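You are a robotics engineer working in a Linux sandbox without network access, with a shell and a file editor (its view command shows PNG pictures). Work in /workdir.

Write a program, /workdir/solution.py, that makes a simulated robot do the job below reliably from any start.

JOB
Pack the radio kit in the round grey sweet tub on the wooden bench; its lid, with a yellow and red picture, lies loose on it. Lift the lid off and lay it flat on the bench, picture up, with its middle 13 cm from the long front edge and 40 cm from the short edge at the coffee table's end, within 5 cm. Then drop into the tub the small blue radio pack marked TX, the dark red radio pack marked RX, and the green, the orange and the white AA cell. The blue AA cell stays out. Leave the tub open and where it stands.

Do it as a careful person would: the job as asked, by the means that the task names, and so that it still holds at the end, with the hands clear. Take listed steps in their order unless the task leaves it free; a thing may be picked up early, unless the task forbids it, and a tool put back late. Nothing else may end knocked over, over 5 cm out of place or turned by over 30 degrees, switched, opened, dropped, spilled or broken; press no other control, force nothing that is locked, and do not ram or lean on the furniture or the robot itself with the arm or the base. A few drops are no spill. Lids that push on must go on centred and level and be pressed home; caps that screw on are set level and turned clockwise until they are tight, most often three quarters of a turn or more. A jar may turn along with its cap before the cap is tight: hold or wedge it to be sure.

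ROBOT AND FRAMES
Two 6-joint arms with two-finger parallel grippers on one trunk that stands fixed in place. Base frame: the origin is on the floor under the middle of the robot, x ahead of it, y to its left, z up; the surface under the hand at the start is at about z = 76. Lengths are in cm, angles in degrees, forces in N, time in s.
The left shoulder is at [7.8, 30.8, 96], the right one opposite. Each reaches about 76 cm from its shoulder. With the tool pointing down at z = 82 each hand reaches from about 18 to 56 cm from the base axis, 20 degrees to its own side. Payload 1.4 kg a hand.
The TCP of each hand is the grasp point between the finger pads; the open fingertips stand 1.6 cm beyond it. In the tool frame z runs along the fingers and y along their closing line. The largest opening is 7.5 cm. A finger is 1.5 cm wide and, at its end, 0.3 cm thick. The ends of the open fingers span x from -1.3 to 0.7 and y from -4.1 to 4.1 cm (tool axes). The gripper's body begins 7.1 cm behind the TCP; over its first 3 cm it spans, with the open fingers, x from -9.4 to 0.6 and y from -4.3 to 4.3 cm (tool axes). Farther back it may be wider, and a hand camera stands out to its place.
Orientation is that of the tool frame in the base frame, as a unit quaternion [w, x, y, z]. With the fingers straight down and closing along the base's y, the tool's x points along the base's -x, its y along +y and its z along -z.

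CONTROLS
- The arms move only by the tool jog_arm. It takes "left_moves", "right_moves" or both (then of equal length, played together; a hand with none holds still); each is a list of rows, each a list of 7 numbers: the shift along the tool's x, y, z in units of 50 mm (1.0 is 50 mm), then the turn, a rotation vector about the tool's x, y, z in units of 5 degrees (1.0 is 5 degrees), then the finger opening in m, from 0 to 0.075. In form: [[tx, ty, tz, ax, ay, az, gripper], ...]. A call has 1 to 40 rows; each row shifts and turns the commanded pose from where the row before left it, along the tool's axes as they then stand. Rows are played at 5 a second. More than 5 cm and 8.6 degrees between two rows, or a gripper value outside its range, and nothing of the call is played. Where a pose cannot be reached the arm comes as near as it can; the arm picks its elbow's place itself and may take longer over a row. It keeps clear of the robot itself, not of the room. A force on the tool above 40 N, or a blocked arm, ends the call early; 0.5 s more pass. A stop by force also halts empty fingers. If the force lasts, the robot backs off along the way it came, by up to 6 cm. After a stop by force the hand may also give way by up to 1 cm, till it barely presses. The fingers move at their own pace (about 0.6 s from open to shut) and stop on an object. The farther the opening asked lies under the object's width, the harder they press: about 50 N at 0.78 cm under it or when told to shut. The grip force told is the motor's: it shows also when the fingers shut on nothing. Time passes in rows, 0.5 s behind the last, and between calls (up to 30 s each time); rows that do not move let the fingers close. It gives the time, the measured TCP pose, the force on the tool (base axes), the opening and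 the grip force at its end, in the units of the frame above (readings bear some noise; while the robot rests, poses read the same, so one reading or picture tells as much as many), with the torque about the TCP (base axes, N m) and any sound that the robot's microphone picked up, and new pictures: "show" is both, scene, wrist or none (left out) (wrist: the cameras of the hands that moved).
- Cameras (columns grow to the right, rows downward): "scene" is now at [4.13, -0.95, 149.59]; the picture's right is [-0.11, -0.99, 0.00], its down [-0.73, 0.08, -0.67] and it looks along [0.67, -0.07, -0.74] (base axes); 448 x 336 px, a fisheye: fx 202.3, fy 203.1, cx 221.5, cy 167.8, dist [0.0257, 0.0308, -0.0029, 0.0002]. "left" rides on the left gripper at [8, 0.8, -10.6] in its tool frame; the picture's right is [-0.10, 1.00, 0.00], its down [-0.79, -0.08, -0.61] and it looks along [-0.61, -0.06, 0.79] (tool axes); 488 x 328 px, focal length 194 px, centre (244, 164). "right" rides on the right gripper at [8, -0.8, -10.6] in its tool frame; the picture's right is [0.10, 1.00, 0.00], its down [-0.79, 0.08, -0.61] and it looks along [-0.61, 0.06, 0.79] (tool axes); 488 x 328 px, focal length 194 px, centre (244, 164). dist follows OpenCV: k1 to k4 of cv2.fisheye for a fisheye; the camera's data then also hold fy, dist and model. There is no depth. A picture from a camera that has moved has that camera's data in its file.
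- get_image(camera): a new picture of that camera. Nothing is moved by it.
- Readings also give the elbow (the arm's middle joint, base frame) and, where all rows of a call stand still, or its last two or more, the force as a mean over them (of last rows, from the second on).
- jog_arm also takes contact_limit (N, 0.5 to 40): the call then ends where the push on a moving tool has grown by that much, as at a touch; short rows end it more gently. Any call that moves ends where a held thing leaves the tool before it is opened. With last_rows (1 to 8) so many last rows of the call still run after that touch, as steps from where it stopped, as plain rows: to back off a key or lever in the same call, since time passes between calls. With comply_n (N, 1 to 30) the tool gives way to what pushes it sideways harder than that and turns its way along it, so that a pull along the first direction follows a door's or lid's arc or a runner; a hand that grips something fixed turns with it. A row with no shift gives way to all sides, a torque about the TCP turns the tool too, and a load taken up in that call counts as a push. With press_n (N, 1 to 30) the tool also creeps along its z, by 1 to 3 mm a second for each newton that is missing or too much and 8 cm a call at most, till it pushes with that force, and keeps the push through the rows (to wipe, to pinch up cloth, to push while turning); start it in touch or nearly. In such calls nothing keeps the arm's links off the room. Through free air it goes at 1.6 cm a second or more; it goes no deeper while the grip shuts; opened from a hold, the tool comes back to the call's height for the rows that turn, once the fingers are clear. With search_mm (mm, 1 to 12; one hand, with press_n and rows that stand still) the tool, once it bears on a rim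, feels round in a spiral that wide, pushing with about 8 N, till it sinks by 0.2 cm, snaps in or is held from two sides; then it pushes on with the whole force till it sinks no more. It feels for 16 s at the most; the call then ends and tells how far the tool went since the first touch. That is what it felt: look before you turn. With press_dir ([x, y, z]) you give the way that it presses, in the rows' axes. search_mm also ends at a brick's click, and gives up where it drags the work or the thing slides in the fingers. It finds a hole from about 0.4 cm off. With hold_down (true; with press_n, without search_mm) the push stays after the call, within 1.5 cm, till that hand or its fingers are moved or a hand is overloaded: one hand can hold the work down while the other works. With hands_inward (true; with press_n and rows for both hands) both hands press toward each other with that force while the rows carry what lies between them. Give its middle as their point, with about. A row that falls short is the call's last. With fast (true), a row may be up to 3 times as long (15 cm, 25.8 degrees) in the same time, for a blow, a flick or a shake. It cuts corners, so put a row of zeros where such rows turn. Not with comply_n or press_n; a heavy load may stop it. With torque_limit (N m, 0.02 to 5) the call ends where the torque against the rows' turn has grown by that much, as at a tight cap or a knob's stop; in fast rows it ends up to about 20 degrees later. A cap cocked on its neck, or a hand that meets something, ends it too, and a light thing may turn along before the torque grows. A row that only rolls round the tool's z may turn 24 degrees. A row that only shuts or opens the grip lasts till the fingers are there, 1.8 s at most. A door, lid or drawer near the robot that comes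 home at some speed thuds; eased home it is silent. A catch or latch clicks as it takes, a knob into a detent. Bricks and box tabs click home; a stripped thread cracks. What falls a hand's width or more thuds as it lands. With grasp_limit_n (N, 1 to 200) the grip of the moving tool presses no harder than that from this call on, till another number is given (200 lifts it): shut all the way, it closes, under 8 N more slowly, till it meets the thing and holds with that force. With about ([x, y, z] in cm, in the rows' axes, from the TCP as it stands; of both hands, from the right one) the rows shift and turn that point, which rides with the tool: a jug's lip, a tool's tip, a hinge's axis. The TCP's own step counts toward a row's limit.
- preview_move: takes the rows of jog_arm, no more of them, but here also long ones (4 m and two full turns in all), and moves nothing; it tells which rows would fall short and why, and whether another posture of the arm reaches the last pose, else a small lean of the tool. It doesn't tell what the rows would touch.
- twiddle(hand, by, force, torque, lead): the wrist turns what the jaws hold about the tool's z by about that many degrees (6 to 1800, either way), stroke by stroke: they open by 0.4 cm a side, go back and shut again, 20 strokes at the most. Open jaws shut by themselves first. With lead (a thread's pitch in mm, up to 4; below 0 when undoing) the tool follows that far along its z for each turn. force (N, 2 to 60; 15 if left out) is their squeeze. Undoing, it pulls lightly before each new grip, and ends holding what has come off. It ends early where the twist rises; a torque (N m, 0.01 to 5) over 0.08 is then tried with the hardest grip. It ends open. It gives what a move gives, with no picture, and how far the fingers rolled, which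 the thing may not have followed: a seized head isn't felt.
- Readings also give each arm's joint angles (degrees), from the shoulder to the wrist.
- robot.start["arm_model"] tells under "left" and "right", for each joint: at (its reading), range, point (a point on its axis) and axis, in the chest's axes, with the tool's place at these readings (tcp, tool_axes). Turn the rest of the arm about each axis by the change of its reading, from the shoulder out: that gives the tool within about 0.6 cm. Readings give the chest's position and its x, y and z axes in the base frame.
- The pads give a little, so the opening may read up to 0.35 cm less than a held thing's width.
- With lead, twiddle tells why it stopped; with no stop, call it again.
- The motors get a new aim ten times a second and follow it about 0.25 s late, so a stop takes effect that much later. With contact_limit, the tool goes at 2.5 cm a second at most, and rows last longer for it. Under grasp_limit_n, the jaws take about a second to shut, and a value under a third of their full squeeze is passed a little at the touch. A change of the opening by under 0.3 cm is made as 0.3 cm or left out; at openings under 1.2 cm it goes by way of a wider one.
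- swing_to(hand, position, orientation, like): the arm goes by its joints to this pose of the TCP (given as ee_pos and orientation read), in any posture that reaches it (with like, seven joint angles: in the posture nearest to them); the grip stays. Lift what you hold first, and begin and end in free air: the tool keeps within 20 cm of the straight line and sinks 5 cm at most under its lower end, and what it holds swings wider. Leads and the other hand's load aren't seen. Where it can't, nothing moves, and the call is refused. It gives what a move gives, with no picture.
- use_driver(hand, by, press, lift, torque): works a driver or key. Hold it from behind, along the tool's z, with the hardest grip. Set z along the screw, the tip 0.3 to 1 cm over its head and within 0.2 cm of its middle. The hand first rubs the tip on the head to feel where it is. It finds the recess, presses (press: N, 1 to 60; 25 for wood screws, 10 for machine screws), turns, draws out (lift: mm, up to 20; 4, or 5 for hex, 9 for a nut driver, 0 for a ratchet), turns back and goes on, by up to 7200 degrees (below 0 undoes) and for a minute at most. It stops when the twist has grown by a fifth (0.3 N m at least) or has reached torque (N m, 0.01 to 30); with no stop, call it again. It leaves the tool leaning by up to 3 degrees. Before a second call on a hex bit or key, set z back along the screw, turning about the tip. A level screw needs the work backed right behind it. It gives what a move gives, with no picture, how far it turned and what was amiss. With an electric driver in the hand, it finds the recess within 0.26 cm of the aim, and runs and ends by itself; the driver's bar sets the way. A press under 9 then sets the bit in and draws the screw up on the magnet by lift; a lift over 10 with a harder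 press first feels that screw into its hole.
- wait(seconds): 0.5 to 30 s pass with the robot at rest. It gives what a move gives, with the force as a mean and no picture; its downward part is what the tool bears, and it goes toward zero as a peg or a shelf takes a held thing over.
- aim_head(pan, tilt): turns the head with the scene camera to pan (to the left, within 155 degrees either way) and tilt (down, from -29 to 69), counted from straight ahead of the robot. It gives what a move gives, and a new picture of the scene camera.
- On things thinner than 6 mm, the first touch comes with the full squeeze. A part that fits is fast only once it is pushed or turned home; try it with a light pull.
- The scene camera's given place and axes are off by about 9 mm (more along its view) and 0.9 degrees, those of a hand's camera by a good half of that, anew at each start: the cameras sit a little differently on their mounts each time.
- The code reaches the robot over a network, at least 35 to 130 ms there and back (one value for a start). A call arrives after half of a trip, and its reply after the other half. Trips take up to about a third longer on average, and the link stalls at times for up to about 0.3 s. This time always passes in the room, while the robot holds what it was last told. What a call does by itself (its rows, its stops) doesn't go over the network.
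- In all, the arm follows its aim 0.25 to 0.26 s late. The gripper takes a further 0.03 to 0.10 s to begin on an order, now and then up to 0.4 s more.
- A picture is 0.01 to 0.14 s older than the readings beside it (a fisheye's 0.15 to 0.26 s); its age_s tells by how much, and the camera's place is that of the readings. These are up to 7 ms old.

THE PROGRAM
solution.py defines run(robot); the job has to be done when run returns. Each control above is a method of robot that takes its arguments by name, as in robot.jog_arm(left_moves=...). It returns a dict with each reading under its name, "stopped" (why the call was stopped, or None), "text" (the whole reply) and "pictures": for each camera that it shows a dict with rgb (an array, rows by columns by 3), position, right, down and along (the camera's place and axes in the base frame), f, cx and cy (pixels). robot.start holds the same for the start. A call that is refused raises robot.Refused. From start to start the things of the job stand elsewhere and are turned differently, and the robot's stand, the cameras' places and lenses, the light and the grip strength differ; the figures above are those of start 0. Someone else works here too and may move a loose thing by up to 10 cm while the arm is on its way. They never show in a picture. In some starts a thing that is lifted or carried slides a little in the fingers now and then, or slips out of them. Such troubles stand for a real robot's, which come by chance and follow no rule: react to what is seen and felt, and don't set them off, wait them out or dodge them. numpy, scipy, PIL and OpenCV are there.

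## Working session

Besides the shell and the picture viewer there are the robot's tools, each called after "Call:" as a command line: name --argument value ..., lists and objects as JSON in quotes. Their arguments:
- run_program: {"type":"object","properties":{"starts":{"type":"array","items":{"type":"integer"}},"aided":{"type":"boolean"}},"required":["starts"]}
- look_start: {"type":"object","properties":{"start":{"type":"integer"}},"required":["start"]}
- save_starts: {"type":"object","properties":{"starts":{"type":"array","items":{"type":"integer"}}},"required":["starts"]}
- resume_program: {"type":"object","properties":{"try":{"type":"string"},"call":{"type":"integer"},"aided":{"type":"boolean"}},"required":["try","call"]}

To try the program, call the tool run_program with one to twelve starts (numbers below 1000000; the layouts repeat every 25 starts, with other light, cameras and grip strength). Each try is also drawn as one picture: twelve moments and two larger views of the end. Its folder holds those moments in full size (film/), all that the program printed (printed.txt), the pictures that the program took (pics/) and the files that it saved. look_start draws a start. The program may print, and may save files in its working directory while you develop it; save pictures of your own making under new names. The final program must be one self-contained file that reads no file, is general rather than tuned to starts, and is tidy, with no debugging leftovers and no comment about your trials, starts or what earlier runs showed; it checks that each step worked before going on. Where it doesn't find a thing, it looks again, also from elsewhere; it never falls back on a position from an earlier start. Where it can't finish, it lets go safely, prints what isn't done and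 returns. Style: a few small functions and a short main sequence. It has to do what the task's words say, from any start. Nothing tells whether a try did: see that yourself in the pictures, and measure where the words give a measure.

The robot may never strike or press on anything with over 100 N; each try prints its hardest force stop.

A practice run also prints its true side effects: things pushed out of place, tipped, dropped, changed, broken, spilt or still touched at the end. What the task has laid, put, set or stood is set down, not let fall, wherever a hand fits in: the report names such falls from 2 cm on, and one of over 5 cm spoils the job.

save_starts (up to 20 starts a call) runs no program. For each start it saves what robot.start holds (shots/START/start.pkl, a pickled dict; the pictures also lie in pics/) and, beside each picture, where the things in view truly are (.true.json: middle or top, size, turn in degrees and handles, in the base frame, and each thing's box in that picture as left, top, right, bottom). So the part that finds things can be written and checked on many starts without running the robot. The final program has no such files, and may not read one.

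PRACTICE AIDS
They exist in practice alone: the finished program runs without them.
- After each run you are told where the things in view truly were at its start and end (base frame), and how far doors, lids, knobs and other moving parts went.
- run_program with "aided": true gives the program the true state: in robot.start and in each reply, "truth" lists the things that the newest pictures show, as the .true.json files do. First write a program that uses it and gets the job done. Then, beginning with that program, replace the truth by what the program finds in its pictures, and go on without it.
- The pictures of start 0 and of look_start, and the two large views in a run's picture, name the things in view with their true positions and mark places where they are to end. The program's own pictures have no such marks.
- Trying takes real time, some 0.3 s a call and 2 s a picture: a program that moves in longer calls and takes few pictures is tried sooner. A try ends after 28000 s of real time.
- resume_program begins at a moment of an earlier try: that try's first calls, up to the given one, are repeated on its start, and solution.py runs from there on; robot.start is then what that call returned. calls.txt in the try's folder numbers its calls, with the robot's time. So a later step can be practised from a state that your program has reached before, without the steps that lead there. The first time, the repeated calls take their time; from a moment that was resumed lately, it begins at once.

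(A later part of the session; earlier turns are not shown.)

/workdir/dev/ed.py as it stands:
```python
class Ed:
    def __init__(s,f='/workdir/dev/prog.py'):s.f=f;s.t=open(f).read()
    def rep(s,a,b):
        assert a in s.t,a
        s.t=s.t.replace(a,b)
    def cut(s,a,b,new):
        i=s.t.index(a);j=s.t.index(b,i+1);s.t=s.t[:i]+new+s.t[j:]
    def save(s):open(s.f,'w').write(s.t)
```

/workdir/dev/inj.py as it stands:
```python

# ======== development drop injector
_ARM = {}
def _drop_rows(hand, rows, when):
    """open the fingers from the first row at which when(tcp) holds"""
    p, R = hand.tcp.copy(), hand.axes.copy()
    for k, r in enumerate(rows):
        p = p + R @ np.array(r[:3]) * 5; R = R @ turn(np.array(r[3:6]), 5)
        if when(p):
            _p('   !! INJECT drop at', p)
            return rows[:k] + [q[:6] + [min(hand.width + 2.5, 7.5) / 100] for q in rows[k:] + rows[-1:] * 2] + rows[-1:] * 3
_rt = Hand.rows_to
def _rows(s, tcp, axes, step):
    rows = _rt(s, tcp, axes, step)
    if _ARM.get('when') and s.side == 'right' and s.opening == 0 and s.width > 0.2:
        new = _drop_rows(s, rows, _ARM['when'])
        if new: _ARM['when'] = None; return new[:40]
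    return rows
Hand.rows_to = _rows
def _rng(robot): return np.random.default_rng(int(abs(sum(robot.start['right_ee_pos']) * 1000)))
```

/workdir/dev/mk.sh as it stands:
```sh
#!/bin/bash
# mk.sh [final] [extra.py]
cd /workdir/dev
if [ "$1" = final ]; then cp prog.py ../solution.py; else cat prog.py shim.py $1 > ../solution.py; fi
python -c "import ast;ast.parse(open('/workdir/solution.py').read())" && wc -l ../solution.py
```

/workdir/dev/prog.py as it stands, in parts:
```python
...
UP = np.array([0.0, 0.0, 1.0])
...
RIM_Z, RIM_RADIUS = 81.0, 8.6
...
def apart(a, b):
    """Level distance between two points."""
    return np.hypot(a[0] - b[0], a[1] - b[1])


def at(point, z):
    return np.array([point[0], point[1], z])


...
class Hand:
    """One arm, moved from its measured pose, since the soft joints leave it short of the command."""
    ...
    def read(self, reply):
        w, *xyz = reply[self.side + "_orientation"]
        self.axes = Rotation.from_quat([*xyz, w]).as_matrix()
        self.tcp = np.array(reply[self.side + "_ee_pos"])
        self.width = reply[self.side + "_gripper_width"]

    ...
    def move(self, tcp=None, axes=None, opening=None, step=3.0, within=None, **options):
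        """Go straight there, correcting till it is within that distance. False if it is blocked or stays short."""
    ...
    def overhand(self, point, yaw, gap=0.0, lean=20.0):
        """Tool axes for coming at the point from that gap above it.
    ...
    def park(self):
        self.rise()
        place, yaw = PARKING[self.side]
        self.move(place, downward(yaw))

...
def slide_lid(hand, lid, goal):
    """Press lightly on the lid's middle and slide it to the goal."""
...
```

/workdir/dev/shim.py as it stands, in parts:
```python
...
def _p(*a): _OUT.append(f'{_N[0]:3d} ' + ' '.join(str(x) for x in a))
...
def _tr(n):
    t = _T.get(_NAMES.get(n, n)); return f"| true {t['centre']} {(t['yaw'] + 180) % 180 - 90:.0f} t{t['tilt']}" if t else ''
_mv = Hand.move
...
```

```bash
cd /workdir/runs; sed -n '/INJECT/,$p' 015_start25/trace.txt | cut -c1-200 | head -28; echo; sed -n '/INJECT/,$p' 015_start28/trace.txt | cut -c1-200 | sed -n '6,20p'; echo; for s in 26 30; do grep -E "overview|slide" 015_start$s/trace.txt | cut -c1-220; done
```

```text
 19    !! INJECT drop at [34.82 12.77 91.96]
 20   mv lay_lid x1 [34.77 25.93 92.5 ] err [ 0.21 -0.03  0.91] w 0.0 F [-1.0, -4.9, 0.5] 
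 21   mv lay_lid x1 [34.53 25.77 87.1 ] err [-0.03 -0.19  0.01] w 0.0 F [-0.7, -3.9, 1.7] 
 22   mv withdraw x1 [34.16 26.06 92.23] err [-0.37  0.29 -0.77] w 0.0 F [-1.7, -3.0, 0.3] 
 23   mv withdraw x1 [34.3  -9.68 96.75] err [ 0.3   0.32 -0.25] w 0.0 F [2.1, 2.5, 1.5] 
 24   mv park x1 [ 29.62 -50.19  98.13] err [-0.38 -0.19  0.13] w 0.0 F [-2.2, 4.2, -0.7] 
 25 overview corner [26.69 70.64] goal [39.32 30.53 76.  ] lid [40.2  23.55 76.5 ] tub [42.    5.55 81.  ] | true [41.0, 23.3, 76.2] -5 t0 | true [42.9, 5.4, 78.5] 0 t0
 26   mv slide_lid x1 [40.5  23.56 92.49] err [0.3  0.01 0.49] w 2.05 F [-4.5, 0.5, -1.4] 
 27   mv slide_lid x1 [40.4  23.69 85.5 ] err [0.2  0.14 0.5 ] w 2.05 F [-0.5, 0.0, 1.7] 
 28   mv slide_lid x1 [40.41 23.67 84.99] err [ 0.01 -0.02 -0.51] w 2.05 F [-3.3, 0.8, 1.3] 
 29   mv slide_lid x1 [39.57 30.65 81.01] err [ 0.04  0.   -3.98] w 2.05 F [-1.2, -0.9, 1.9] 
 30   mv rise x1 [39.26 30.66 87.06] err [-0.31  0.01 -0.94] w 2.05 F [3.1, -1.6, -2.0] 
 31   mv park x1 [ 13.9   55.96 100.32] err [-0.1  -0.04  0.32] w 2.05 F [-1.6, -2.7, -2.8] 
 32 overview corner [26.67 70.64] goal [39.31 30.52 76.  ] lid [40.2  23.55 76.5 ] tub [42.    5.55 81.  ] | true [41.0, 23.3, 76.2] -5 t0 | true [42.9, 5.4, 78.5] 0 t0
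 33   mv slide_lid x1 [40.29 23.44 92.62] err [ 0.09 -0.11  0.62] w 2.05 F [-5.9, 1.3, -0.9] 
 34   mv slide_lid x1 [40.46 23.55 85.23] err [0.26 0.   0.23] w 2.05 F [-1.1, 0.4, 0.9] 
 35   mv slide_lid x1 [40.41 23.54 84.78] err [-0.05 -0.01 -0.45] w 2.05 F [-1.1, -0.7, 1.7] 
 36   mv slide_lid x1 [39.62 30.59 80.75] err [ 0.1   0.08 -4.03] w 2.05 F [0.3, 0.0, 1.3] 
 37   mv rise x1 [39.24 30.64 86.87] err [-0.38  0.05 -1.13] w 2.05 F [0.2, -1.8, -2.6] 
 38   mv park x1 [ 14.38  56.23 100.49] err [0.38 0.23 0.49] w 2.05 F [-0.1, -0.3, -0.7] 
 39 overview corner [26.7  70.65] goal [39.33 30.53 76.  ] lid [40.2  23.55 76.5 ] tub [42.    5.55 81.  ] | true [41.0, 23.3, 76.2] -5 t0 | true [42.9, 5.4, 78.5] 0 t0
 40   mv slide_lid x1 [39.63 23.23 92.36] err [-0.57 -0.32  0.36] w 2.05 F [-4.8, 0.9, -0.8] 
 41   mv slide_lid x1 [40.67 23.3  85.31] err [ 0.47 -0.25  0.31] w 2.05 F [0.7, 0.3, 1.9] 
 42   mv slide_lid x1 [40.62 23.29 84.87] err [-0.05 -0.01 -0.44] w 2.05 F [0.7, 0.3, 2.9] 
 43   mv slide_lid x1 [39.82 30.42 80.8 ] err [ 0.07  0.15 -4.07] w 2.05 F [0.8, -1.0, 1.2] 
 44   mv rise x1 [39.55 30.49 87.  ] err [-0.27  0.07 -1.  ] w 2.05 F [-0.1, -0.5, -2.1] 
 45   mv park x1 [ 13.96  55.85 100.23] err [-0.04 -0.15  0.23] w 2.05 F [-0.9, -3.9, -1.2] 
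 46 overview corner [26.66 70.64] goal [39.31 30.52 76.  ] lid [40.2  23.55 76.5 ] tub [42.    5.55 81.  ] | true [41.0, 23.3, 76.2] -5 t0 | true [42.9, 5.4, 78.5] 0 t0

 23   mv park x1 [ 29.77 -49.91  97.94] err [-0.23  0.09 -0.06] w 0.0 F [-3.2, 2.0, -1.8] 
 24 overview corner [30.33 66.18] goal [43.66 26.29 76.  ] lid [46.95 13.8  76.5 ] tub [47.25  0.75 81.  ] | true [45.6, 12.8, 79.6] 17 t21 | true [48.0, 0.1, 78.5] 0 t0
 25   mv slide_lid x1 [46.95 13.87 92.62] err [0.   0.07 0.62] w 1.98 F [-4.7, 1.0, -0.9] 
 26   mv slide_lid x1 [47.09 13.79 85.2 ] err [ 0.14 -0.01  0.2 ] w 1.98 F [0.1, 0.1, 1.8] 
 27   mv slide_lid x1 [47.   13.9  84.72] err [-0.09  0.11 -0.48] w 1.98 F [-5.3, 1.6, 1.0] 
 28   mv slide_lid x1 [43.83 25.06 77.68] err [ 0.12 -1.33 -7.04] w 1.96 F [6.2, -5.2, 4.0] 
 30   mv rise x2 [43.97 25.24 88.09] err [0.14 0.18 0.09] w 1.98 F [1.5, 0.9, -1.3] 
 31   mv park x1 [13.86 55.92 99.84] err [-0.14 -0.08 -0.16] w 1.98 F [-0.6, -3.7, -2.0] 
 32 overview corner [30.32 66.31] goal [43.66 26.42 76.  ] lid [47.1 13.8 76.5] tub [47.25  0.75 81.  ] | true [45.6, 12.8, 79.6] 17 t21 | true [48.0, 0.1, 78.5] 0 t0
 33   mv slide_lid x1 [46.97 13.74 92.63] err [-0.13 -0.06  0.63] w 1.98 F [-5.6, 2.7, -1.2] 
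 34   mv slide_lid x1 [47.18 13.8  85.07] err [0.08 0.   0.07] w 1.98 F [-5.5, 1.4, -0.3] 
 35   mv slide_lid x1 [47.33 13.75 84.8 ] err [ 0.15 -0.05 -0.27] w 1.98 F [5.5, -1.9, 1.9] 
 36   mv slide_lid x1 [43.91 25.25 77.7 ] err [ 0.02 -1.12 -7.1 ] w 1.96 F [6.2, -3.4, 4.2] 
 38   mv rise x2 [44.08 25.51 88.08] err [0.17 0.26 0.08] w 1.98 F [-0.5, 0.8, -1.1] 
 39   mv park x1 [ 14.2   55.71 100.05] err [ 0.2  -0.29  0.05] w 1.98 F [-1.5, -3.1, -2.7] 

  4 overview corner [27.04 71.27] goal [39.31 31.04 76.  ] lid [39.15  5.25 81.5 ] tub None | true [40.7, 4.0, 81.3] 0 t0 | true [43.0, 5.0, 78.5] 0 t0
 25 overview corner [26.99 71.26] goal [39.27 31.04 76.  ] lid [38.85  4.5  81.5 ] tub None | true [40.5, 3.3, 81.3] 3 t0 | true [43.5, 7.2, 78.5] 9 t0
 48 overview corner [26.99 71.26] goal [39.27 31.04 76.  ] lid [39.9  30.45 76.5 ] tub [41.85  8.25 81.  ] | true [41.1, 29.7, 76.2] 3 t0 | true [43.6, 7.2, 78.5] 8 t0
  4 overview corner [28.79 72.22] goal [41.63 32.16 76.  ] lid [42.45  4.65 81.5 ] tub None | true [40.7, 4.0, 81.3] 0 t0 | true [43.0, 5.0, 78.5] 0 t0
 23 overview corner [28.7  72.19] goal [41.58 32.15 76.  ] lid [42.    4.05 81.5 ] tub None | true [40.4, 3.4, 81.3] -3 t0 | true [43.0, 5.1, 78.5] 0 t0
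 52 overview corner [28.85 72.24] goal [41.64 32.17 76.  ] lid [42.3  32.55 76.5 ] tub [44.4  6.3 81. ] | true [40.3, 31.5, 76.2] -3 t0 | true [42.7, 5.6, 78.5] 0 t0
```

```bash
cd /workdir/dev; python - <<'E'
from ed import Ed
e=Ed()
e.cut("def slide_lid(","def set_lid_aside",'''def slide_lid(hand, lid, goal):
    """Press lightly on the lid's middle and slide it to the goal."""
    above = at(lid, RIM_Z + 3.5)
    axes = hand.overhand(above, hand.bearing(lid), lean=0)
    hand.move(above + 7 * UP, hand.overhand(above + 7 * UP, hand.bearing(lid), lean=0), opening=2)
    if hand.move(above, axes, step=2, within=0.8):
        hand.press(seconds=5)
        hand.move(hand.tcp + at(goal - lid, 0), axes, step=0.6, press_n=LIGHT_PRESS)
    hand.park()


''')
e.rep('''    def bearing(self, point):''','''    def press(self, seconds):
        """Creep along the fingers till they bear lightly on something."""
        rows = [[0] * 6 + [self.opening / 100]] * (5 * seconds)
        self.read(self.robot.jog_arm(**{self.side + "_moves": rows}, press_n=LIGHT_PRESS))

    def bearing(self, point):''')
e.rep('''PARKING = {''','''LIGHT_PRESS = 4  # N
PARKING = {''')
e.save()
E
cat > watch.py <<'E'
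_mv2 = Hand.move
def _move2(s, *a, **k):
    n = _sys._getframe(1).f_code.co_name
    ok = _mv(s, *a, **k); r = s.robot.last; F = r[s.side + '_ft_force']; x = ''
    if n in _WATCH:
        s.robot.get_image(camera='right' if n == 'lift_lid' else s.side); x = _tr('sweet tub lid') + _tr('sweet tub')
    _p('  mv', n, s.tcp, 'w', s.width, 'F', F, '' if ok else 'FAIL', x); return ok
Hand.move = _move2
_WATCH = ['lift_lid', 'slide_lid']
E
cat inj_lid.py watch.py > /tmp/x.py; ./mk.sh /tmp/x.py
```

```text
774 ../solution.py
```

Call:
run_program --starts '[28,29,56,59]' --aided true

```text
start 28: the program ran to its end; ended at 93 s after 54 calls; force stops 0; side effects: none; picture: runs/016_start28/film.png
truly, at the start (base frame, cm): sweet tub lid middle [45.7, -1.0, 81.3], turned -90.0 degrees; green AA cell middle [43.2, -36.1, 76.7], turned -16.0 degrees; sweet tub middle [48.0, 0.0, 78.5], turned -90.0 degrees; orange AA cell middle [55.3, -28.8, 76.7], turned -64.0 degrees; white AA cell middle [55.9, -19.8, 76.7], turned 17.0 degrees; radio receiver middle [48.5, -17.0, 77.3], turned -90.0 degrees; radio transmitter middle [36.5, -17.0, 77.3], turned -90.0 degrees; backup drive power switch middle [64.6, -19.2, 80.0], turned to -12.0 degrees (shut -12.0, open 12.0); stop button middle [64.0, -9.7, 80.5], slid to -0.0 (shut 0.0, open 0.2); recorder power switch middle [63.3, -4.4, 80.6], turned to -12.0 degrees (shut -12.0, open 12.0); card backup drive middle [64.5, -22.5, 77.8], turned -101.0 degrees; red memory card middle [66.3, -22.9, 79.5], turned -101.0 degrees; pitch knob middle [64.6, 17.5, 80.9], turned to 135.0 degrees (shut 0.0, open 270.0)
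truly, at the end (base frame, cm): sweet tub lid middle [44.1, 24.5, 76.2], turned -68.0 degrees; green AA cell middle [43.2, -36.1, 76.7], turned -16.0 degrees; sweet tub middle [47.4, -1.0, 78.5], turned -92.0 degrees; orange AA cell middle [55.3, -28.8, 76.7], turned -64.0 degrees; white AA cell middle [55.9, -19.8, 76.7], turned 17.0 degrees; radio receiver middle [48.5, -17.0, 77.3], turned -90.0 degrees; radio transmitter middle [36.5, -17.0, 77.3], turned -90.0 degrees; blue AA cell middle [63.0, -50.8, 76.7], turned -55.0 degrees; clear adapter pack middle [66.5, -62.5, 76.8], turned -99.0 degrees
truly, parts that move: backup drive power switch turns from -12 (shut) to 12 (open) degrees: -12 at the start, -12 to -12 on the way, -12 at the end; stop button slides from 0 (shut) to 2 (open) mm: -0 at the start, -0 to -0 on the way, -0 at the end; recorder power switch turns from -12 (shut) to 12 (open) degrees: -12 at the start, -12 to -12 on the way, -12 at the end; pitch knob turns from 0 (shut) to 270 (open) degrees: 135 at the start, 135 to 135 on the way, 135 at the end; record button slides from 0 (shut) to 2 (open) mm: -0 at the start, -0 to -0 on the way, -0 at the end; erase button slides from 0 (shut) to 2 (open) mm: -0 at the start, -0 to -0 on the way, -0 at the end; copy button slides from 0 (shut) to 2 (open) mm: -0 at the start, -0 to -0 on the way, -0 at the end; radio transmitter power button slides from 0 (shut) to 2 (open) mm: -0 at the start, -0 to -0 on the way, -0 at the end
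drop at 5.5674601080671025
[-0.81 -0.79  0.5 ] [46.5   0.15 81.  ]

start 29: the program ran to its end; ended at 92 s after 57 calls; force stops 0; side effects: none; picture: runs/016_start29/film.png
truly, at the start (base frame, cm): sweet tub lid middle [45.7, 4.0, 81.3], turned -90.0 degrees; green AA cell middle [40.5, -31.6, 76.7], turned 40.0 degrees; sweet tub middle [48.0, 5.0, 78.5], turned -90.0 degrees; orange AA cell middle [40.0, -23.2, 76.7], turned 155.0 degrees; radio receiver middle [48.5, -12.0, 77.3], turned -90.0 degrees; radio transmitter middle [36.5, -12.0, 77.3], turned -90.0 degrees; cable test button middle [63.6, 42.0, 80.5], slid to -0.0 (shut 0.0, open 0.2); copy button middle [62.4, -17.1, 79.9], slid to -0.0 (shut 0.0, open 0.2); backup drive power switch middle [64.6, -14.2, 80.0], turned to -12.0 degrees (shut -12.0, open 12.0); cable tester power switch middle [64.9, 53.1, 80.6], turned to -12.0 degrees (shut -12.0, open 12.0); tone generator power switch middle [63.4, 26.7, 80.4], turned to -12.0 degrees (shut -12.0, open 12.0); card backup drive middle [64.5, -17.5, 77.8], turned -101.0 degrees; erase button middle [64.4, -7.3, 80.5], slid to -0.0 (shut 0.0, open 0.2); stop button middle [64.0, -4.7, 80.5], slid to -0.0 (shut 0.0, open 0.2); red memory card middle [66.3, -17.9, 79.5], turned -101.0 degrees; record button middle [63.6, -2.1, 80.5], slid to -0.0 (shut 0.0, open 0.2)
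truly, at the end (base frame, cm): sweet tub lid middle [45.0, 28.4, 76.2], turned -93.0 degrees; green AA cell middle [40.5, -31.6, 76.7], turned 40.0 degrees; sweet tub middle [48.1, 6.2, 78.5], turned -86.0 degrees; orange AA cell middle [40.0, -23.2, 76.7], turned 155.0 degrees; white AA cell middle [51.2, -34.9, 76.7], turned -3.0 degrees; radio receiver middle [48.5, -12.0, 77.3], turned -90.0 degrees; radio transmitter middle [36.5, -12.0, 77.3], turned -90.0 degrees; clear adapter pack middle [66.5, -57.5, 76.8], turned -99.0 degrees
truly, parts that move: cable test button slides from 0 (shut) to 2 (open) mm: -0 at the start, -0 to -0 on the way, -0 at the end; copy button slides from 0 (shut) to 2 (open) mm: -0 at the start, -0 to -0 on the way, -0 at the end; backup drive power switch turns from -12 (shut) to 12 (open) degrees: -12 at the start, -12 to -12 on the way, -12 at the end; cable tester power switch turns from -12 (shut) to 12 (open) degrees: -12 at the start, -12 to -12 on the way, -12 at the end; tone generator power switch turns from -12 (shut) to 12 (open) degrees: -12 at the start, -12 to -12 on the way, -12 at the end; erase button slides from 0 (shut) to 2 (open) mm: -0 at the start, -0 to -0 on the way, -0 at the end; stop button slides from 0 (shut) to 2 (open) mm: -0 at the start, -0 to -0 on the way, -0 at the end; record button slides from 0 (shut) to 2 (open) mm: -0 at the start, -0 to -0 on the way, -0 at the end
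drop at 15.642829964328335
[-0.07 -1.05  0.5 ] [47.85  7.95 81.  ]

start 56: the program ran to its end; ended at 56 s after 37 calls; force stops 0; side effects: none; picture: runs/016_start56/film.png
truly, at the start (base frame, cm): sweet tub lid middle [45.7, 4.0, 81.3], turned -90.0 degrees; green AA cell middle [42.7, -20.4, 76.7], turned -27.0 degrees; sweet tub middle [48.0, 5.0, 78.5], turned -90.0 degrees; orange AA cell middle [57.0, -28.6, 76.7], turned 77.0 degrees; white AA cell middle [46.5, -27.5, 76.7], turned -173.0 degrees; radio receiver middle [48.5, -12.0, 77.3], turned -90.0 degrees; radio transmitter middle [36.5, -12.0, 77.3], turned -90.0 degrees; backup drive power switch middle [64.6, -14.2, 80.0], turned to -12.0 degrees (shut -12.0, open 12.0); cable test button middle [63.6, 42.0, 80.5], slid to -0.0 (shut 0.0, open 0.2); erase button middle [64.4, -7.3, 80.5], slid to -0.0 (shut 0.0, open 0.2); stop button middle [64.0, -4.7, 80.5], slid to -0.0 (shut 0.0, open 0.2); card backup drive middle [64.5, -17.5, 77.8], turned -101.0 degrees; record button middle [63.6, -2.1, 80.5], slid to -0.0 (shut 0.0, open 0.2); red memory card middle [66.3, -17.9, 79.5], turned -101.0 degrees; recorder power switch middle [63.3, 0.6, 80.6], turned to -12.0 degrees (shut -12.0, open 12.0); cable tester power switch middle [64.9, 53.1, 80.6], turned to -12.0 degrees (shut -12.0, open 12.0)
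truly, at the end (base frame, cm): sweet tub lid middle [45.6, 29.9, 76.2], turned -91.0 degrees; test bench top [68.5, -5.0, 76.0], turned -90.0 degrees; green AA cell middle [42.7, -20.4, 76.7], turned -27.0 degrees; sweet tub middle [48.3, 6.0, 78.5], turned -83.0 degrees; orange AA cell middle [57.0, -28.6, 76.7], turned 77.0 degrees; white AA cell middle [46.5, -27.5, 76.7], turned -173.0 degrees; radio receiver middle [48.5, -12.0, 77.3], turned -90.0 degrees; radio transmitter middle [36.5, -12.0, 77.3], turned -90.0 degrees; blue AA cell middle [63.0, -45.8, 76.7], turned -55.0 degrees; clear adapter pack middle [66.5, -57.5, 76.8], turned -99.0 degrees
truly, parts that move: backup drive power switch turns from -12 (shut) to 12 (open) degrees: -12 at the start, -12 to -12 on the way, -12 at the end; cable test button slides from 0 (shut) to 2 (open) mm: -0 at the start, -0 to -0 on the way, -0 at the end; erase button slides from 0 (shut) to 2 (open) mm: -0 at the start, -0 to -0 on the way, -0 at the end; stop button slides from 0 (shut) to 2 (open) mm: -0 at the start, -0 to -0 on the way, -0 at the end; record button slides from 0 (shut) to 2 (open) mm: -0 at the start, -0 to -0 on the way, -0 at the end; recorder power switch turns from -12 (shut) to 12 (open) degrees: -12 at the start, -12 to -12 on the way, -12 at the end; cable tester power switch turns from -12 (shut) to 12 (open) degrees: -12 at the start, -12 to -12 on the way, -12 at the end; copy button slides from 0 (shut) to 2 (open) mm: -0 at the start, -0 to -0 on the way, -0 at the end
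drop at -8.615624470078757
[ 0.75 -0.36  0.5 ] [48.75  6.15 81.  ]

start 59: the program ran to its end; ended at 67 s after 44 calls; force stops 0; side effects: sweet tub/cap was dropped, not set down; sweet tub lid was let fall 7 cm into its place; picture: runs/016_start59/film.png
truly, at the start (base frame, cm): sweet tub lid middle [45.7, 4.0, 81.3], turned -90.0 degrees; sweet tub middle [48.0, 5.0, 78.5], turned -90.0 degrees; orange AA cell middle [43.0, -23.6, 76.7], turned 57.0 degrees; white AA cell middle [34.9, -17.1, 76.7], turned 75.0 degrees; radio receiver middle [48.5, -12.0, 77.3], turned -90.0 degrees; radio transmitter middle [36.5, -12.0, 77.3], turned -90.0 degrees; cable test button middle [63.6, 42.0, 80.5], slid to -0.0 (shut 0.0, open 0.2); backup drive power switch middle [64.6, -14.2, 80.0], turned to -12.0 degrees (shut -12.0, open 12.0); erase button middle [64.4, -7.3, 80.5], slid to -0.0 (shut 0.0, open 0.2); card backup drive middle [64.5, -17.5, 77.8], turned -101.0 degrees; stop button middle [64.0, -4.7, 80.5], slid to -0.0 (shut 0.0, open 0.2); cable tester power switch middle [64.9, 53.1, 80.6], turned to -12.0 degrees (shut -12.0, open 12.0); red memory card middle [66.3, -17.9, 79.5], turned -101.0 degrees; tone generator power switch middle [63.4, 26.7, 80.4], turned to -12.0 degrees (shut -12.0, open 12.0); recorder power switch middle [63.3, 0.6, 80.6], turned to -12.0 degrees (shut -12.0, open 12.0); cable tester middle [67.2, 47.0, 78.2], turned -97.0 degrees
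truly, at the end (base frame, cm): sweet tub lid middle [44.8, 28.8, 76.2], turned -98.0 degrees; test bench top [68.5, -5.0, 76.0], turned -90.0 degrees; green AA cell middle [49.7, -26.8, 76.7], turned -121.0 degrees; sweet tub middle [47.9, 5.1, 78.5], turned -90.0 degrees; orange AA cell middle [43.0, -23.6, 76.7], turned 57.0 degrees; white AA cell middle [34.9, -17.1, 76.7], turned 75.0 degrees; radio receiver middle [48.5, -12.0, 77.3], turned -90.0 degrees; radio transmitter middle [36.5, -12.0, 77.3], turned -90.0 degrees; blue AA cell middle [63.0, -45.8, 76.7], turned -55.0 degrees; clear adapter pack middle [66.5, -57.5, 76.8], turned -99.0 degrees
truly, parts that move: cable test button slides from 0 (shut) to 2 (open) mm: -0 at the start, -0 to -0 on the way, -0 at the end; backup drive power switch turns from -12 (shut) to 12 (open) degrees: -12 at the start, -12 to -12 on the way, -12 at the end; erase button slides from 0 (shut) to 2 (open) mm: -0 at the start, -0 to -0 on the way, -0 at the end; stop button slides from 0 (shut) to 2 (open) mm: -0 at the start, -0 to -0 on the way, -0 at the end; cable tester power switch turns from -12 (shut) to 12 (open) degrees: -12 at the start, -12 to -12 on the way, -12 at the end; tone generator power switch turns from -12 (shut) to 12 (open) degrees: -12 at the start, -12 to -12 on the way, -12 at the end; recorder power switch turns from -12 (shut) to 12 (open) degrees: -12 at the start, -12 to -12 on the way, -12 at the end; copy button slides from 0 (shut) to 2 (open) mm: -0 at the start, -0 to -0 on the way, -0 at the end
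drop at 18.963720936133218
[ 0.08 -1.17  0.5 ] [49.05  6.3  81.  ]
```

```bash
cd /workdir/runs; for d in 016*; do echo $d; grep -E "overview|slide|lift_lid|fit_c|!!" $d/trace.txt | sed 's/corner.*goal/goal/' | cut -c1-190 | head -24; done
```

```text
016_start28
  4 overview goal [43.69 26.55 76.  ] lid [45.    0.15 81.5 ] tub None | true [45.7, -1.0, 81.3] 0 t0 | true [48.0, 0.0, 78.5] 0 t0
  7 fit_circle [46.3  -1.93 80.3 ] | true [45.7, -1.0, 81.3] 0 t0
  9 fit_circle [46.48 -1.82 80.02] | true [45.7, -1.0, 81.3] 0 t0
 11   mv lift_lid [ 37.43 -10.82  80.95] w 4.0 F [-1.0, -1.1, 3.4]  | true [45.7, -1.0, 81.3] 0 t0| true [48.0, 0.0, 78.5] 0 t0
 14   mv lift_lid [39.7  -8.52 79.9 ] w 4.0 F [-0.9, -1.6, 1.6]  | true [45.7, -1.0, 81.3] 0 t0| true [48.0, 0.0, 78.5] 0 t0
 16   mv lift_lid [40.98 -7.36 79.84] w 4.0 F [-1.2, -0.7, 1.2]  | true [45.7, -1.0, 81.3] 0 t0| true [48.0, 0.0, 78.5] 0 t0
 19   mv lift_lid [40.99 -7.24 81.25] w 2.1 F [1.2, 0.5, -4.3]  | true [45.9, -0.8, 81.6] 0 t5| true [48.0, 0.0, 78.5] 0 t0
 21   mv lift_lid [41.22 -7.14 83.21] w 1.5 F [1.4, 1.0, -3.5]  | true [46.1, -0.7, 82.4] 0 t15| true [48.0, 0.0, 78.5] 0 t0
 23   mv lift_lid [41.44 -6.87 85.8 ] w 0.38 F [0.3, 1.0, -7.2]  | true [46.4, -0.7, 84.8] 1 t18| true [48.0, 0.1, 78.5] 0 t0
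 25   mv lift_lid [41.49 -6.86 90.01] w 0.38 F [2.2, 0.4, -4.0]  | true [46.4, -0.6, 89.3] 0 t16| true [48.0, 0.1, 78.5] 0 t0
 25 lift_lid True
 25    !! INJECT drop at [41.11  0.69 90.  ]
 31 overview goal [43.65 26.29 76.  ] lid [46.8 14.4 76.5] tub [47.1  0.9 81. ] | true [45.7, 13.2, 79.5] 21 t21 | true [48.0, 0.1, 78.5] 0 t0
 33   mv slide_lid [46.93 14.54 92.01] w 1.98 F [-11.8, 4.3, -3.4]  | true [45.7, 13.2, 79.5] 21 t21| true [48.0, 0.1, 78.5] 0 t0
 35   mv slide_lid [46.83 14.44 84.6 ] w 1.98 F [-4.9, 1.7, -0.6]  | true [45.7, 13.2, 79.5] 21 t21| true [48.0, 0.1, 78.5] 0 t0
 38   mv slide_lid [44.38 25.19 78.09] w 1.96 F [3.5, -3.2, 6.6]  | true [43.5, 23.2, 76.2] 22 t0| true [47.4, -1.0, 78.5] -2 t0
 42 overview goal [43.73 26.3  76.  ] lid [42.15 24.3  76.5 ] tub [46.5   0.15 81.  ] | true [43.3, 23.3, 76.2] 22 t0 | true [47.4, -1.0, 78.5] -2 t0
 44   mv slide_lid [42.09 24.17 92.07] w 1.98 F [-4.7, 0.3, -1.5]  | true [43.3, 23.3, 76.2] 22 t0| true [47.4, -1.0, 78.5] -2 t0
 46   mv slide_lid [42.33 24.24 84.9 ] w 1.98 F [-1.0, 0.3, 0.7]  | true [43.3, 23.3, 76.2] 22 t0| true [47.4, -1.0, 78.5] -2 t0
 49   mv slide_lid [43.3  25.52 78.07] w 1.96 F [-4.8, -1.1, 5.4]  | true [44.0, 24.4, 76.2] 22 t0| true [47.4, -1.0, 78.5] -2 t0
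 53 overview goal [43.71 26.29 76.  ] lid [42.9 25.5 76.5] tub [46.5   0.15 81.  ] | true [44.1, 24.5, 76.2] 22 t0 | true [47.4, -1.0, 78.5] -2 t0
016_start29
  4 overview goal [44.26 30.8  76.  ] lid [45.6  5.7 81.5] tub None | true [45.7, 4.0, 81.3] 0 t0 | true [48.0, 5.0, 78.5] 0 t0
  7 fit_circle [45.42  4.54 82.53] | true [45.7, 4.0, 81.3] 0 t0
  9 fit_circle [45.57  4.41 82.46] | true [45.7, 4.0, 81.3] 0 t0
 13   mv lift_lid [36.84 -4.5  83.68] w 4.0 F [-0.4, -0.1, -2.9]  | true [45.7, 4.0, 81.3] 0 t0| true [48.0, 5.0, 78.5] 0 t0
 16   mv lift_lid [38.73 -2.3  82.31] w 4.0 F [0.5, -1.9, 1.1]  | true [45.7, 4.0, 81.3] 0 t0| true [48.0, 5.0, 78.5] 0 t0
 19   mv lift_lid [39.97 -1.21 81.99] w 4.0 F [-0.8, -0.6, 3.4]  | true [45.7, 4.0, 81.3] 0 t0| true [48.0, 5.0, 78.5] 0 t0
 22   mv lift_lid [40.26 -0.98 84.01] w 2.11 F [1.5, 2.0, -2.1]  | true [46.0, 4.2, 81.8] 0 t6| true [48.0, 5.0, 78.5] 0 t0
 24   mv lift_lid [40.29 -0.85 85.52] w 1.49 F [2.3, 0.9, -2.3]  | true [46.1, 4.4, 82.3] 0 t15| true [48.0, 5.0, 78.5] 0 t0
 26   mv lift_lid [40.4  -0.71 87.9 ] w 0.37 F [2.1, 0.2, -3.0]  | true [46.1, 4.3, 83.7] 3 t23| true [47.8, 5.5, 78.5] 0 t0
 28   mv lift_lid [40.43 -0.9  92.28] w 0.37 F [0.5, -1.0, -1.7]  | true [46.1, 4.3, 88.2] 2 t21| true [47.8, 5.5, 78.5] 0 t0
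 28 lift_lid True
 28    !! INJECT drop at [39.67 14.73 91.91]
 34 overview goal [44.29 30.71 76.  ] lid [46.8 24.6 76.5] tub [47.4  7.2 81. ] | true [45.7, 22.8, 78.7] -4 t16 | true [47.8, 5.5, 78.5] 0 t0
 36   mv slide_lid [47.1 25.3 91.9] w 2.01 F [1.4, -0.3, 0.3]  | true [45.7, 22.8, 78.7] -4 t16| true [47.8, 5.5, 78.5] 0 t0
 38   mv slide_lid [46.74 24.61 84.94] w 2.01 F [0.3, 0.1, 1.9]  | true [45.7, 22.8, 78.7] -4 t16| true [47.8, 5.5, 78.5] 0 t0
 41   mv slide_lid [44.6  29.72 78.02] w 1.98 F [4.9, -2.9, 5.7]  | true [45.0, 25.2, 76.2] -4 t0| true [48.1, 6.2, 78.5] 4 t0
 45 overview goal [44.3  30.71 76.  ] lid [44.25 26.55 76.5 ] tub [47.85  7.8  81.  ] | true [44.9, 25.2, 76.2] -4 t0 | true [48.1, 6.2, 78.5] 4 t0
 47   mv slide_lid [44.27 26.2  91.78] w 2.01 F [-6.5, 1.2, -1.4]  | true [44.9, 25.2, 76.2] -4 t0| true [48.1, 6.2, 78.5] 4 t0
 49   mv slide_lid [44.15 26.56 84.76] w 2.01 F [-1.8, -0.2, 0.5]  | true [44.9, 25.2, 76.2] -4 t0| true [48.1, 6.2, 78.5] 4 t0
 52   mv slide_lid [44.45 29.51 77.96] w 1.98 F [0.9, -3.4, 7.4]  | true [45.1, 28.0, 76.2] -3 t0| true [48.1, 6.2, 78.5] 4 t0
 56 overview goal [44.32 30.75 76.  ] lid [44.25 29.7  76.5 ] tub [47.85  7.95 81.  ] | true [45.0, 28.4, 76.2] -3 t0 | true [48.1, 6.2, 78.5] 4 t0
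016_start56
  4 overview goal [45.52 30.63 76.  ] lid [46.2   4.35 81.5 ] tub None | true [45.7, 4.0, 81.3] 0 t0 | true [48.0, 5.0, 78.5] 0 t0
  7 fit_circle [45.36  4.24 82.32] | true [45.7, 4.0, 81.3] 0 t0
  9 fit_circle [45.36  4.27 82.33] | true [45.7, 4.0, 81.3] 0 t0
 12   mv lift_lid [36.5  -4.57 83.47] w 4.0 F [-2.6, -1.2, 2.4]  | true [45.7, 4.0, 81.3] 0 t0| true [48.0, 5.0, 78.5] 0 t0
 14   mv lift_lid [38.63 -2.36 82.6 ] w 4.0 F [-1.3, -0.9, 1.8]  | true [45.7, 4.0, 81.3] 0 t0| true [48.0, 5.0, 78.5] 0 t0
 16   mv lift_lid [39.82 -1.23 82.18] w 4.0 F [-1.6, -1.6, 1.5]  | true [45.7, 4.0, 81.3] 0 t0| true [48.0, 5.0, 78.5] 0 t0
 19   mv lift_lid [39.9  -1.26 83.63] w 2.09 F [1.9, 1.2, -3.4]  | true [45.9, 4.1, 81.6] 0 t5| true [48.0, 5.0, 78.5] 0 t0
 21   mv lift_lid [40.14 -0.98 85.57] w 1.51 F [0.7, 0.0, -2.7]  | true [46.2, 4.4, 82.4] 0 t15| true [48.0, 5.0, 78.5] 0 t0
 21    !! INJECT drop at [40.34 -0.75 87.93]
 23   mv lift_lid [40.42 -0.77 88.05] w 0.38 F [0.8, 0.9, 0.3]  | true [46.6, 4.4, 83.9] 2 t22| true [48.3, 6.0, 78.5] 7 t0
 25   mv lift_lid [40.26 -0.81 92.21] w 0.38 F [2.2, 1.2, -3.1]  | true [46.6, 4.4, 88.2] 1 t21| true [48.3, 6.0, 78.5] 7 t0
 25 lift_lid True
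 36 overview goal [45.45 30.51 76.  ] lid [46.2  30.15 76.5 ] tub [48.75  6.15 81.  ] | true [45.6, 29.9, 76.2] -1 t0 | true [48.3, 6.0, 78.5] 7 t0
016_start59
  4 overview goal [45.6  31.23 76.  ] lid [46.95  5.25 81.5 ] tub None | true [45.7, 4.0, 81.3] 0 t0 | true [48.0, 5.0, 78.5] 0 t0
  7 fit_circle [46.31  3.49 80.56] | true [45.7, 4.0, 81.3] 0 t0
  9 fit_circle [46.52  3.62 80.43] | true [45.7, 4.0, 81.3] 0 t0
 12   mv lift_lid [37.75 -5.22 81.39] w 4.0 F [0.6, 0.3, -5.3]  | true [45.7, 4.0, 81.3] 0 t0| true [48.0, 5.0, 78.5] 0 t0
 15   mv lift_lid [39.77 -3.2  80.34] w 4.0 F [-0.3, -1.2, 2.2]  | true [45.7, 4.0, 81.3] 0 t0| true [48.0, 5.0, 78.5] 0 t0
 17   mv lift_lid [41.   -1.89 80.42] w 4.0 F [-1.1, -1.4, 1.9]  | true [45.7, 4.0, 81.3] 0 t0| true [48.0, 5.0, 78.5] 0 t0
 20   mv lift_lid [41.   -1.85 81.67] w 2.08 F [1.8, 1.3, -3.5]  | true [45.8, 4.1, 81.6] 0 t5| true [48.0, 5.0, 78.5] 0 t0
 22   mv lift_lid [41.34 -1.59 83.64] w 1.52 F [2.2, 1.9, -3.8]  | true [46.0, 4.3, 82.4] 0 t15| true [48.0, 5.0, 78.5] 0 t0
 24   mv lift_lid [41.56 -1.36 86.22] w 0.36 F [1.5, 1.0, -3.6]  | true [46.3, 4.2, 84.8] 1 t18| true [47.9, 5.1, 78.5] 0 t0
 26   mv lift_lid [41.46 -1.41 90.5 ] w 0.36 F [2.8, 1.1, -2.9]  | true [46.2, 4.3, 89.3] 1 t16| true [47.9, 5.1, 78.5] 0 t0
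 26 lift_lid True
 26    !! INJECT drop at [40.43 19.01 90.31]
 32 overview goal [45.67 31.17 76.  ] lid [45.9  27.15 76.5 ] tub [48.9  6.3 81. ] | true [45.0, 26.1, 76.2] -8 t0 | true [47.9, 5.1, 78.5] 0 t0
 34   mv slide_lid [46.3  27.35 92.08] w 2.04 F [-3.6, 0.9, -0.4]  | true [45.0, 26.1, 76.2] -8 t0| true [47.9, 5.1, 78.5] 0 t0
 36   mv slide_lid [45.99 27.25 84.72] w 2.04 F [0.2, 0.0, 1.4]  | true [45.0, 26.1, 76.2] -8 t0| true [47.9, 5.1, 78.5] 0 t0
 39   mv slide_lid [45.89 30.04 77.9 ] w 2.04 F [4.9, -2.3, 7.5]  | true [44.9, 28.4, 76.2] -8 t0| true [47.9, 5.1, 78.5] 0 t0
 43 overview goal [45.67 31.17 76.  ] lid [45.75 30.   76.5 ] tub [49.05  6.3  81.  ] | true [44.8, 28.8, 76.2] -8 t0 | true [47.9, 5.1, 78.5] 0 t0
```

```bash
cd /workdir/dev; cat inj.py > inj_item.py; cat >> inj_item.py <<'E'
_pack2 = pack
def pack(hand, item, tub, *a):
    g = _ARM.setdefault('g', _rng(hand.robot)); u = g.uniform(11, 19)
    _ARM['when'] = lambda p: p[2] > 86 and apart(p, tub.middle) < u
    return _pack2(hand, item, tub, *a)
E
./mk.sh inj_item.py
```

```text
762 ../solution.py
```

Call:
run_program --starts '[31,32,33,34]' --aided true

```text
start 31: the program ran to its end; ended at 314 s after 205 calls; force stops 0; side effects: radio tx on the floor; picture: runs/017_start31/film.png
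truly, at the start (base frame, cm): sweet tub lid middle [45.7, 4.0, 81.3], turned -90.0 degrees; green AA cell middle [42.7, -20.4, 76.7], turned -27.0 degrees; sweet tub middle [48.0, 5.0, 78.5], turned -90.0 degrees; orange AA cell middle [57.0, -28.6, 76.7], turned 77.0 degrees; white AA cell middle [46.5, -27.5, 76.7], turned -173.0 degrees; radio receiver middle [48.5, -12.0, 77.3], turned -90.0 degrees; radio transmitter middle [36.5, -12.0, 77.3], turned -90.0 degrees; cable test button middle [63.6, 42.0, 80.5], slid to -0.0 (shut 0.0, open 0.2); backup drive power switch middle [64.6, -14.2, 80.0], turned to -12.0 degrees (shut -12.0, open 12.0); erase button middle [64.4, -7.3, 80.5], slid to -0.0 (shut 0.0, open 0.2); card backup drive middle [64.5, -17.5, 77.8], turned -101.0 degrees; stop button middle [64.0, -4.7, 80.5], slid to -0.0 (shut 0.0, open 0.2); cable tester power switch middle [64.9, 53.1, 80.6], turned to -12.0 degrees (shut -12.0, open 12.0); record button middle [63.6, -2.1, 80.5], slid to -0.0 (shut 0.0, open 0.2); red memory card middle [66.3, -17.9, 79.5], turned -101.0 degrees; tone generator power switch middle [63.4, 26.7, 80.4], turned to -12.0 degrees (shut -12.0, open 12.0)
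truly, at the end (base frame, cm): sweet tub lid middle [45.0, 30.4, 76.2], turned -92.0 degrees; sweet tub middle [49.2, 5.8, 78.5], turned -79.0 degrees; orange AA cell middle [50.0, 2.1, 77.1], turned 131.0 degrees; radio receiver middle [49.9, 7.5, 78.0], turned -22.0 degrees; radio transmitter middle [38.3, -1.2, 1.4], turned 77.0 degrees; blue AA cell middle [63.0, -45.8, 76.7], turned -55.0 degrees; clear adapter pack middle [66.5, -57.5, 76.8], turned -99.0 degrees
truly, parts that move: cable test button slides from 0 (shut) to 2 (open) mm: -0 at the start, -0 to -0 on the way, -0 at the end; backup drive power switch turns from -12 (shut) to 12 (open) degrees: -12 at the start, -12 to -12 on the way, -12 at the end; erase button slides from 0 (shut) to 2 (open) mm: -0 at the start, -0 to -0 on the way, -0 at the end; stop button slides from 0 (shut) to 2 (open) mm: -0 at the start, -0 to -0 on the way, -0 at the end; cable tester power switch turns from -12 (shut) to 12 (open) degrees: -12 at the start, -12 to -12 on the way, -12 at the end; record button slides from 0 (shut) to 2 (open) mm: -0 at the start, -0 to -0 on the way, -0 at the end; tone generator power switch turns from -12 (shut) to 12 (open) degrees: -12 at the start, -12 to -12 on the way, -12 at the end; recorder power switch turns from -12 (shut) to 12 (open) degrees: -12 at the start, -12 to -12 on the way, -12 at the end
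Not done: TX pack

start 32: the program ran to its end; ended at 268 s after 164 calls; force stops 0; side effects: none; picture: runs/017_start32/film.png
truly, at the start (base frame, cm): sweet tub lid middle [40.7, 4.0, 81.3], turned -90.0 degrees; green AA cell middle [28.6, -18.1, 76.7], turned -37.0 degrees; sweet tub middle [43.0, 5.0, 78.5], turned -90.0 degrees; orange AA cell middle [43.2, -24.9, 76.7], turned 134.0 degrees; white AA cell middle [37.5, -33.3, 76.7], turned 106.0 degrees; radio receiver middle [43.5, -12.0, 77.3], turned -90.0 degrees; radio transmitter middle [31.5, -12.0, 77.3], turned -90.0 degrees; radio transmitter power button middle [28.4, -12.0, 78.7], slid to -0.0 (shut 0.0, open 0.2); copy button middle [57.4, -17.1, 79.9], slid to -0.0 (shut 0.0, open 0.2); backup drive power switch middle [59.6, -14.2, 80.0], turned to -12.0 degrees (shut -12.0, open 12.0); card backup drive middle [59.5, -17.5, 77.8], turned -101.0 degrees; red memory card middle [61.3, -17.9, 79.5], turned -101.0 degrees; erase button middle [59.4, -7.3, 80.5], slid to -0.0 (shut 0.0, open 0.2); stop button middle [59.0, -4.7, 80.5], slid to -0.0 (shut 0.0, open 0.2); recorder power switch middle [58.3, 0.6, 80.6], turned to -12.0 degrees (shut -12.0, open 12.0); cell test button middle [62.0, -31.4, 78.5], slid to -0.0 (shut 0.0, open 0.2)
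truly, at the end (base frame, cm): sweet tub lid middle [40.1, 30.2, 76.2], turned -88.0 degrees; test bench top [63.5, -5.0, 76.0], turned -90.0 degrees; green AA cell middle [47.1, 1.2, 77.1], turned 136.0 degrees; sweet tub middle [43.0, 5.1, 78.5], turned -90.0 degrees; orange AA cell middle [44.2, 2.7, 77.1], turned 132.0 degrees; white AA cell middle [44.7, 1.1, 77.1], turned 134.0 degrees; radio receiver middle [43.7, 5.5, 77.7], turned -48.0 degrees; radio transmitter middle [40.2, 7.6, 78.0], turned 62.0 degrees; blue AA cell middle [58.0, -45.8, 76.7], turned -55.0 degrees; clear adapter pack middle [61.5, -57.5, 76.8], turned -99.0 degrees; cell test button middle [62.0, -31.4, 78.5], slid to -0.0 (shut 0.0, open 0.2); sponge middle [61.5, -69.0, 77.6]; cell tester middle [63.5, -29.5, 77.6], turned -80.0 degrees
truly, parts that move: radio transmitter power button slides from 0 (shut) to 2 (open) mm: -0 at the start, -0 to -0 on the way, -0 at the end; copy button slides from 0 (shut) to 2 (open) mm: -0 at the start, -0 to -0 on the way, -0 at the end; backup drive power switch turns from -12 (shut) to 12 (open) degrees: -12 at the start, -12 to -12 on the way, -12 at the end; erase button slides from 0 (shut) to 2 (open) mm: -0 at the start, -0 to -0 on the way, -0 at the end; stop button slides from 0 (shut) to 2 (open) mm: -0 at the start, -0 to -0 on the way, -0 at the end; recorder power switch turns from -12 (shut) to 12 (open) degrees: -12 at the start, -12 to -12 on the way, -12 at the end; cell test button slides from 0 (shut) to 2 (open) mm: -0 at the start, -0 to -0 on the way, -0 at the end; record button slides from 0 (shut) to 2 (open) mm: -0 at the start, -0 to -0 on the way, -0 at the end
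The kit is packed and the lid lies at its place.

start 33: the program ran to its end; ended at 337 s after 237 calls; force stops 0; side effects: radio tx on the floor; radio tx was dropped, not set down; picture: runs/017_start33/film.png
truly, at the start (base frame, cm): sweet tub lid middle [45.7, -1.0, 81.3], turned -90.0 degrees; green AA cell middle [37.0, -31.4, 76.7], turned -124.0 degrees; sweet tub middle [48.0, 0.0, 78.5], turned -90.0 degrees; orange AA cell middle [49.3, -32.2, 76.7], turned 155.0 degrees; white AA cell middle [44.1, -38.5, 76.7], turned 66.0 degrees; radio receiver middle [48.5, -17.0, 77.3], turned -90.0 degrees; radio transmitter middle [36.5, -17.0, 77.3], turned -90.0 degrees; cable test button middle [63.6, 37.0, 80.5], slid to -0.0 (shut 0.0, open 0.2); cable tester power switch middle [64.9, 48.1, 80.6], turned to -12.0 degrees (shut -12.0, open 12.0); backup drive power switch middle [64.6, -19.2, 80.0], turned to -12.0 degrees (shut -12.0, open 12.0); card backup drive middle [64.5, -22.5, 77.8], turned -101.0 degrees; tone generator power switch middle [63.4, 21.7, 80.4], turned to -12.0 degrees (shut -12.0, open 12.0); red memory card middle [66.3, -22.9, 79.5], turned -101.0 degrees; erase button middle [64.4, -12.3, 80.5], slid to -0.0 (shut 0.0, open 0.2); cable tester middle [67.2, 42.0, 78.2], turned -97.0 degrees; stop button middle [64.0, -9.7, 80.5], slid to -0.0 (shut 0.0, open 0.2)
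truly, at the end (base frame, cm): sweet tub lid middle [44.2, 27.1, 76.2], turned -89.0 degrees; green AA cell middle [51.4, -5.1, 77.1], turned -60.0 degrees; sweet tub middle [47.8, 0.4, 78.5], turned -90.0 degrees; radio receiver middle [49.0, 0.3, 77.7], turned -58.0 degrees; blue AA cell middle [63.0, -50.8, 76.7], turned -55.0 degrees; clear adapter pack middle [66.5, -62.5, 76.8], turned -99.0 degrees; cell test button middle [67.0, -36.4, 78.5], slid to -0.0 (shut 0.0, open 0.2)
truly, parts that move: cable test button slides from 0 (shut) to 2 (open) mm: -0 at the start, -0 to -0 on the way, -0 at the end; cable tester power switch turns from -12 (shut) to 12 (open) degrees: -12 at the start, -12 to -12 on the way, -12 at the end; backup drive power switch turns from -12 (shut) to 12 (open) degrees: -12 at the start, -12 to -12 on the way, -12 at the end; tone generator power switch turns from -12 (shut) to 12 (open) degrees: -12 at the start, -12 to -12 on the way, -12 at the end; erase button slides from 0 (shut) to 2 (open) mm: -0 at the start, -0 to -0 on the way, -0 at the end; stop button slides from 0 (shut) to 2 (open) mm: -0 at the start, -0 to -0 on the way, -0 at the end; record button slides from 0 (shut) to 2 (open) mm: -0 at the start, -0 to -0 on the way, -0 at the end; recorder power switch turns from -12 (shut) to 12 (open) degrees: -12 at the start, -12 to -12 on the way, -12 at the end
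Not done: TX pack

start 34: the program ran to its end; ended at 268 s after 166 calls; force stops 0; side effects: none; picture: runs/017_start34/film.png
truly, at the start (base frame, cm): sweet tub lid middle [45.7, 4.0, 81.3], turned -90.0 degrees; sweet tub middle [48.0, 5.0, 78.5], turned -90.0 degrees; orange AA cell middle [43.0, -23.6, 76.7], turned 57.0 degrees; white AA cell middle [34.9, -17.1, 76.7], turned 75.0 degrees; radio receiver middle [48.5, -12.0, 77.3], turned -90.0 degrees; radio transmitter middle [36.5, -12.0, 77.3], turned -90.0 degrees; cable test button middle [63.6, 42.0, 80.5], slid to -0.0 (shut 0.0, open 0.2); backup drive power switch middle [64.6, -14.2, 80.0], turned to -12.0 degrees (shut -12.0, open 12.0); erase button middle [64.4, -7.3, 80.5], slid to -0.0 (shut 0.0, open 0.2); stop button middle [64.0, -4.7, 80.5], slid to -0.0 (shut 0.0, open 0.2); card backup drive middle [64.5, -17.5, 77.8], turned -101.0 degrees; cable tester power switch middle [64.9, 53.1, 80.6], turned to -12.0 degrees (shut -12.0, open 12.0); red memory card middle [66.3, -17.9, 79.5], turned -101.0 degrees; recorder power switch middle [63.3, 0.6, 80.6], turned to -12.0 degrees (shut -12.0, open 12.0); tone generator power switch middle [63.4, 26.7, 80.4], turned to -12.0 degrees (shut -12.0, open 12.0); cable tester middle [67.2, 47.0, 78.2], turned -97.0 degrees
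truly, at the end (base frame, cm): sweet tub lid middle [44.9, 28.7, 76.2], turned -90.0 degrees; test bench top [68.5, -5.0, 76.0], turned -90.0 degrees; sweet tub middle [50.4, 7.2, 78.5], turned -91.0 degrees; radio receiver middle [50.9, 6.8, 77.7], turned -48.0 degrees; radio transmitter middle [47.4, 9.2, 78.0], turned 81.0 degrees; blue AA cell middle [63.0, -45.8, 76.7], turned -55.0 degrees; clear adapter pack middle [66.5, -57.5, 76.8], turned -99.0 degrees
truly, parts that move: cable test button slides from 0 (shut) to 2 (open) mm: -0 at the start, -0 to -0 on the way, -0 at the end; backup drive power switch turns from -12 (shut) to 12 (open) degrees: -12 at the start, -12 to -12 on the way, -12 at the end; erase button slides from 0 (shut) to 2 (open) mm: -0 at the start, -0 to -0 on the way, -0 at the end; stop button slides from 0 (shut) to 2 (open) mm: -0 at the start, -0 to -0 on the way, -0 at the end; cable tester power switch turns from -12 (shut) to 12 (open) degrees: -12 at the start, -12 to -12 on the way, -12 at the end; recorder power switch turns from -12 (shut) to 12 (open) degrees: -12 at the start, -12 to -12 on the way, -12 at the end; tone generator power switch turns from -12 (shut) to 12 (open) degrees: -12 at the start, -12 to -12 on the way, -12 at the end; copy button slides from 0 (shut) to 2 (open) mm: -0 at the start, -0 to -0 on the way, -0 at the end
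The kit is packed and the lid lies at its place.
```

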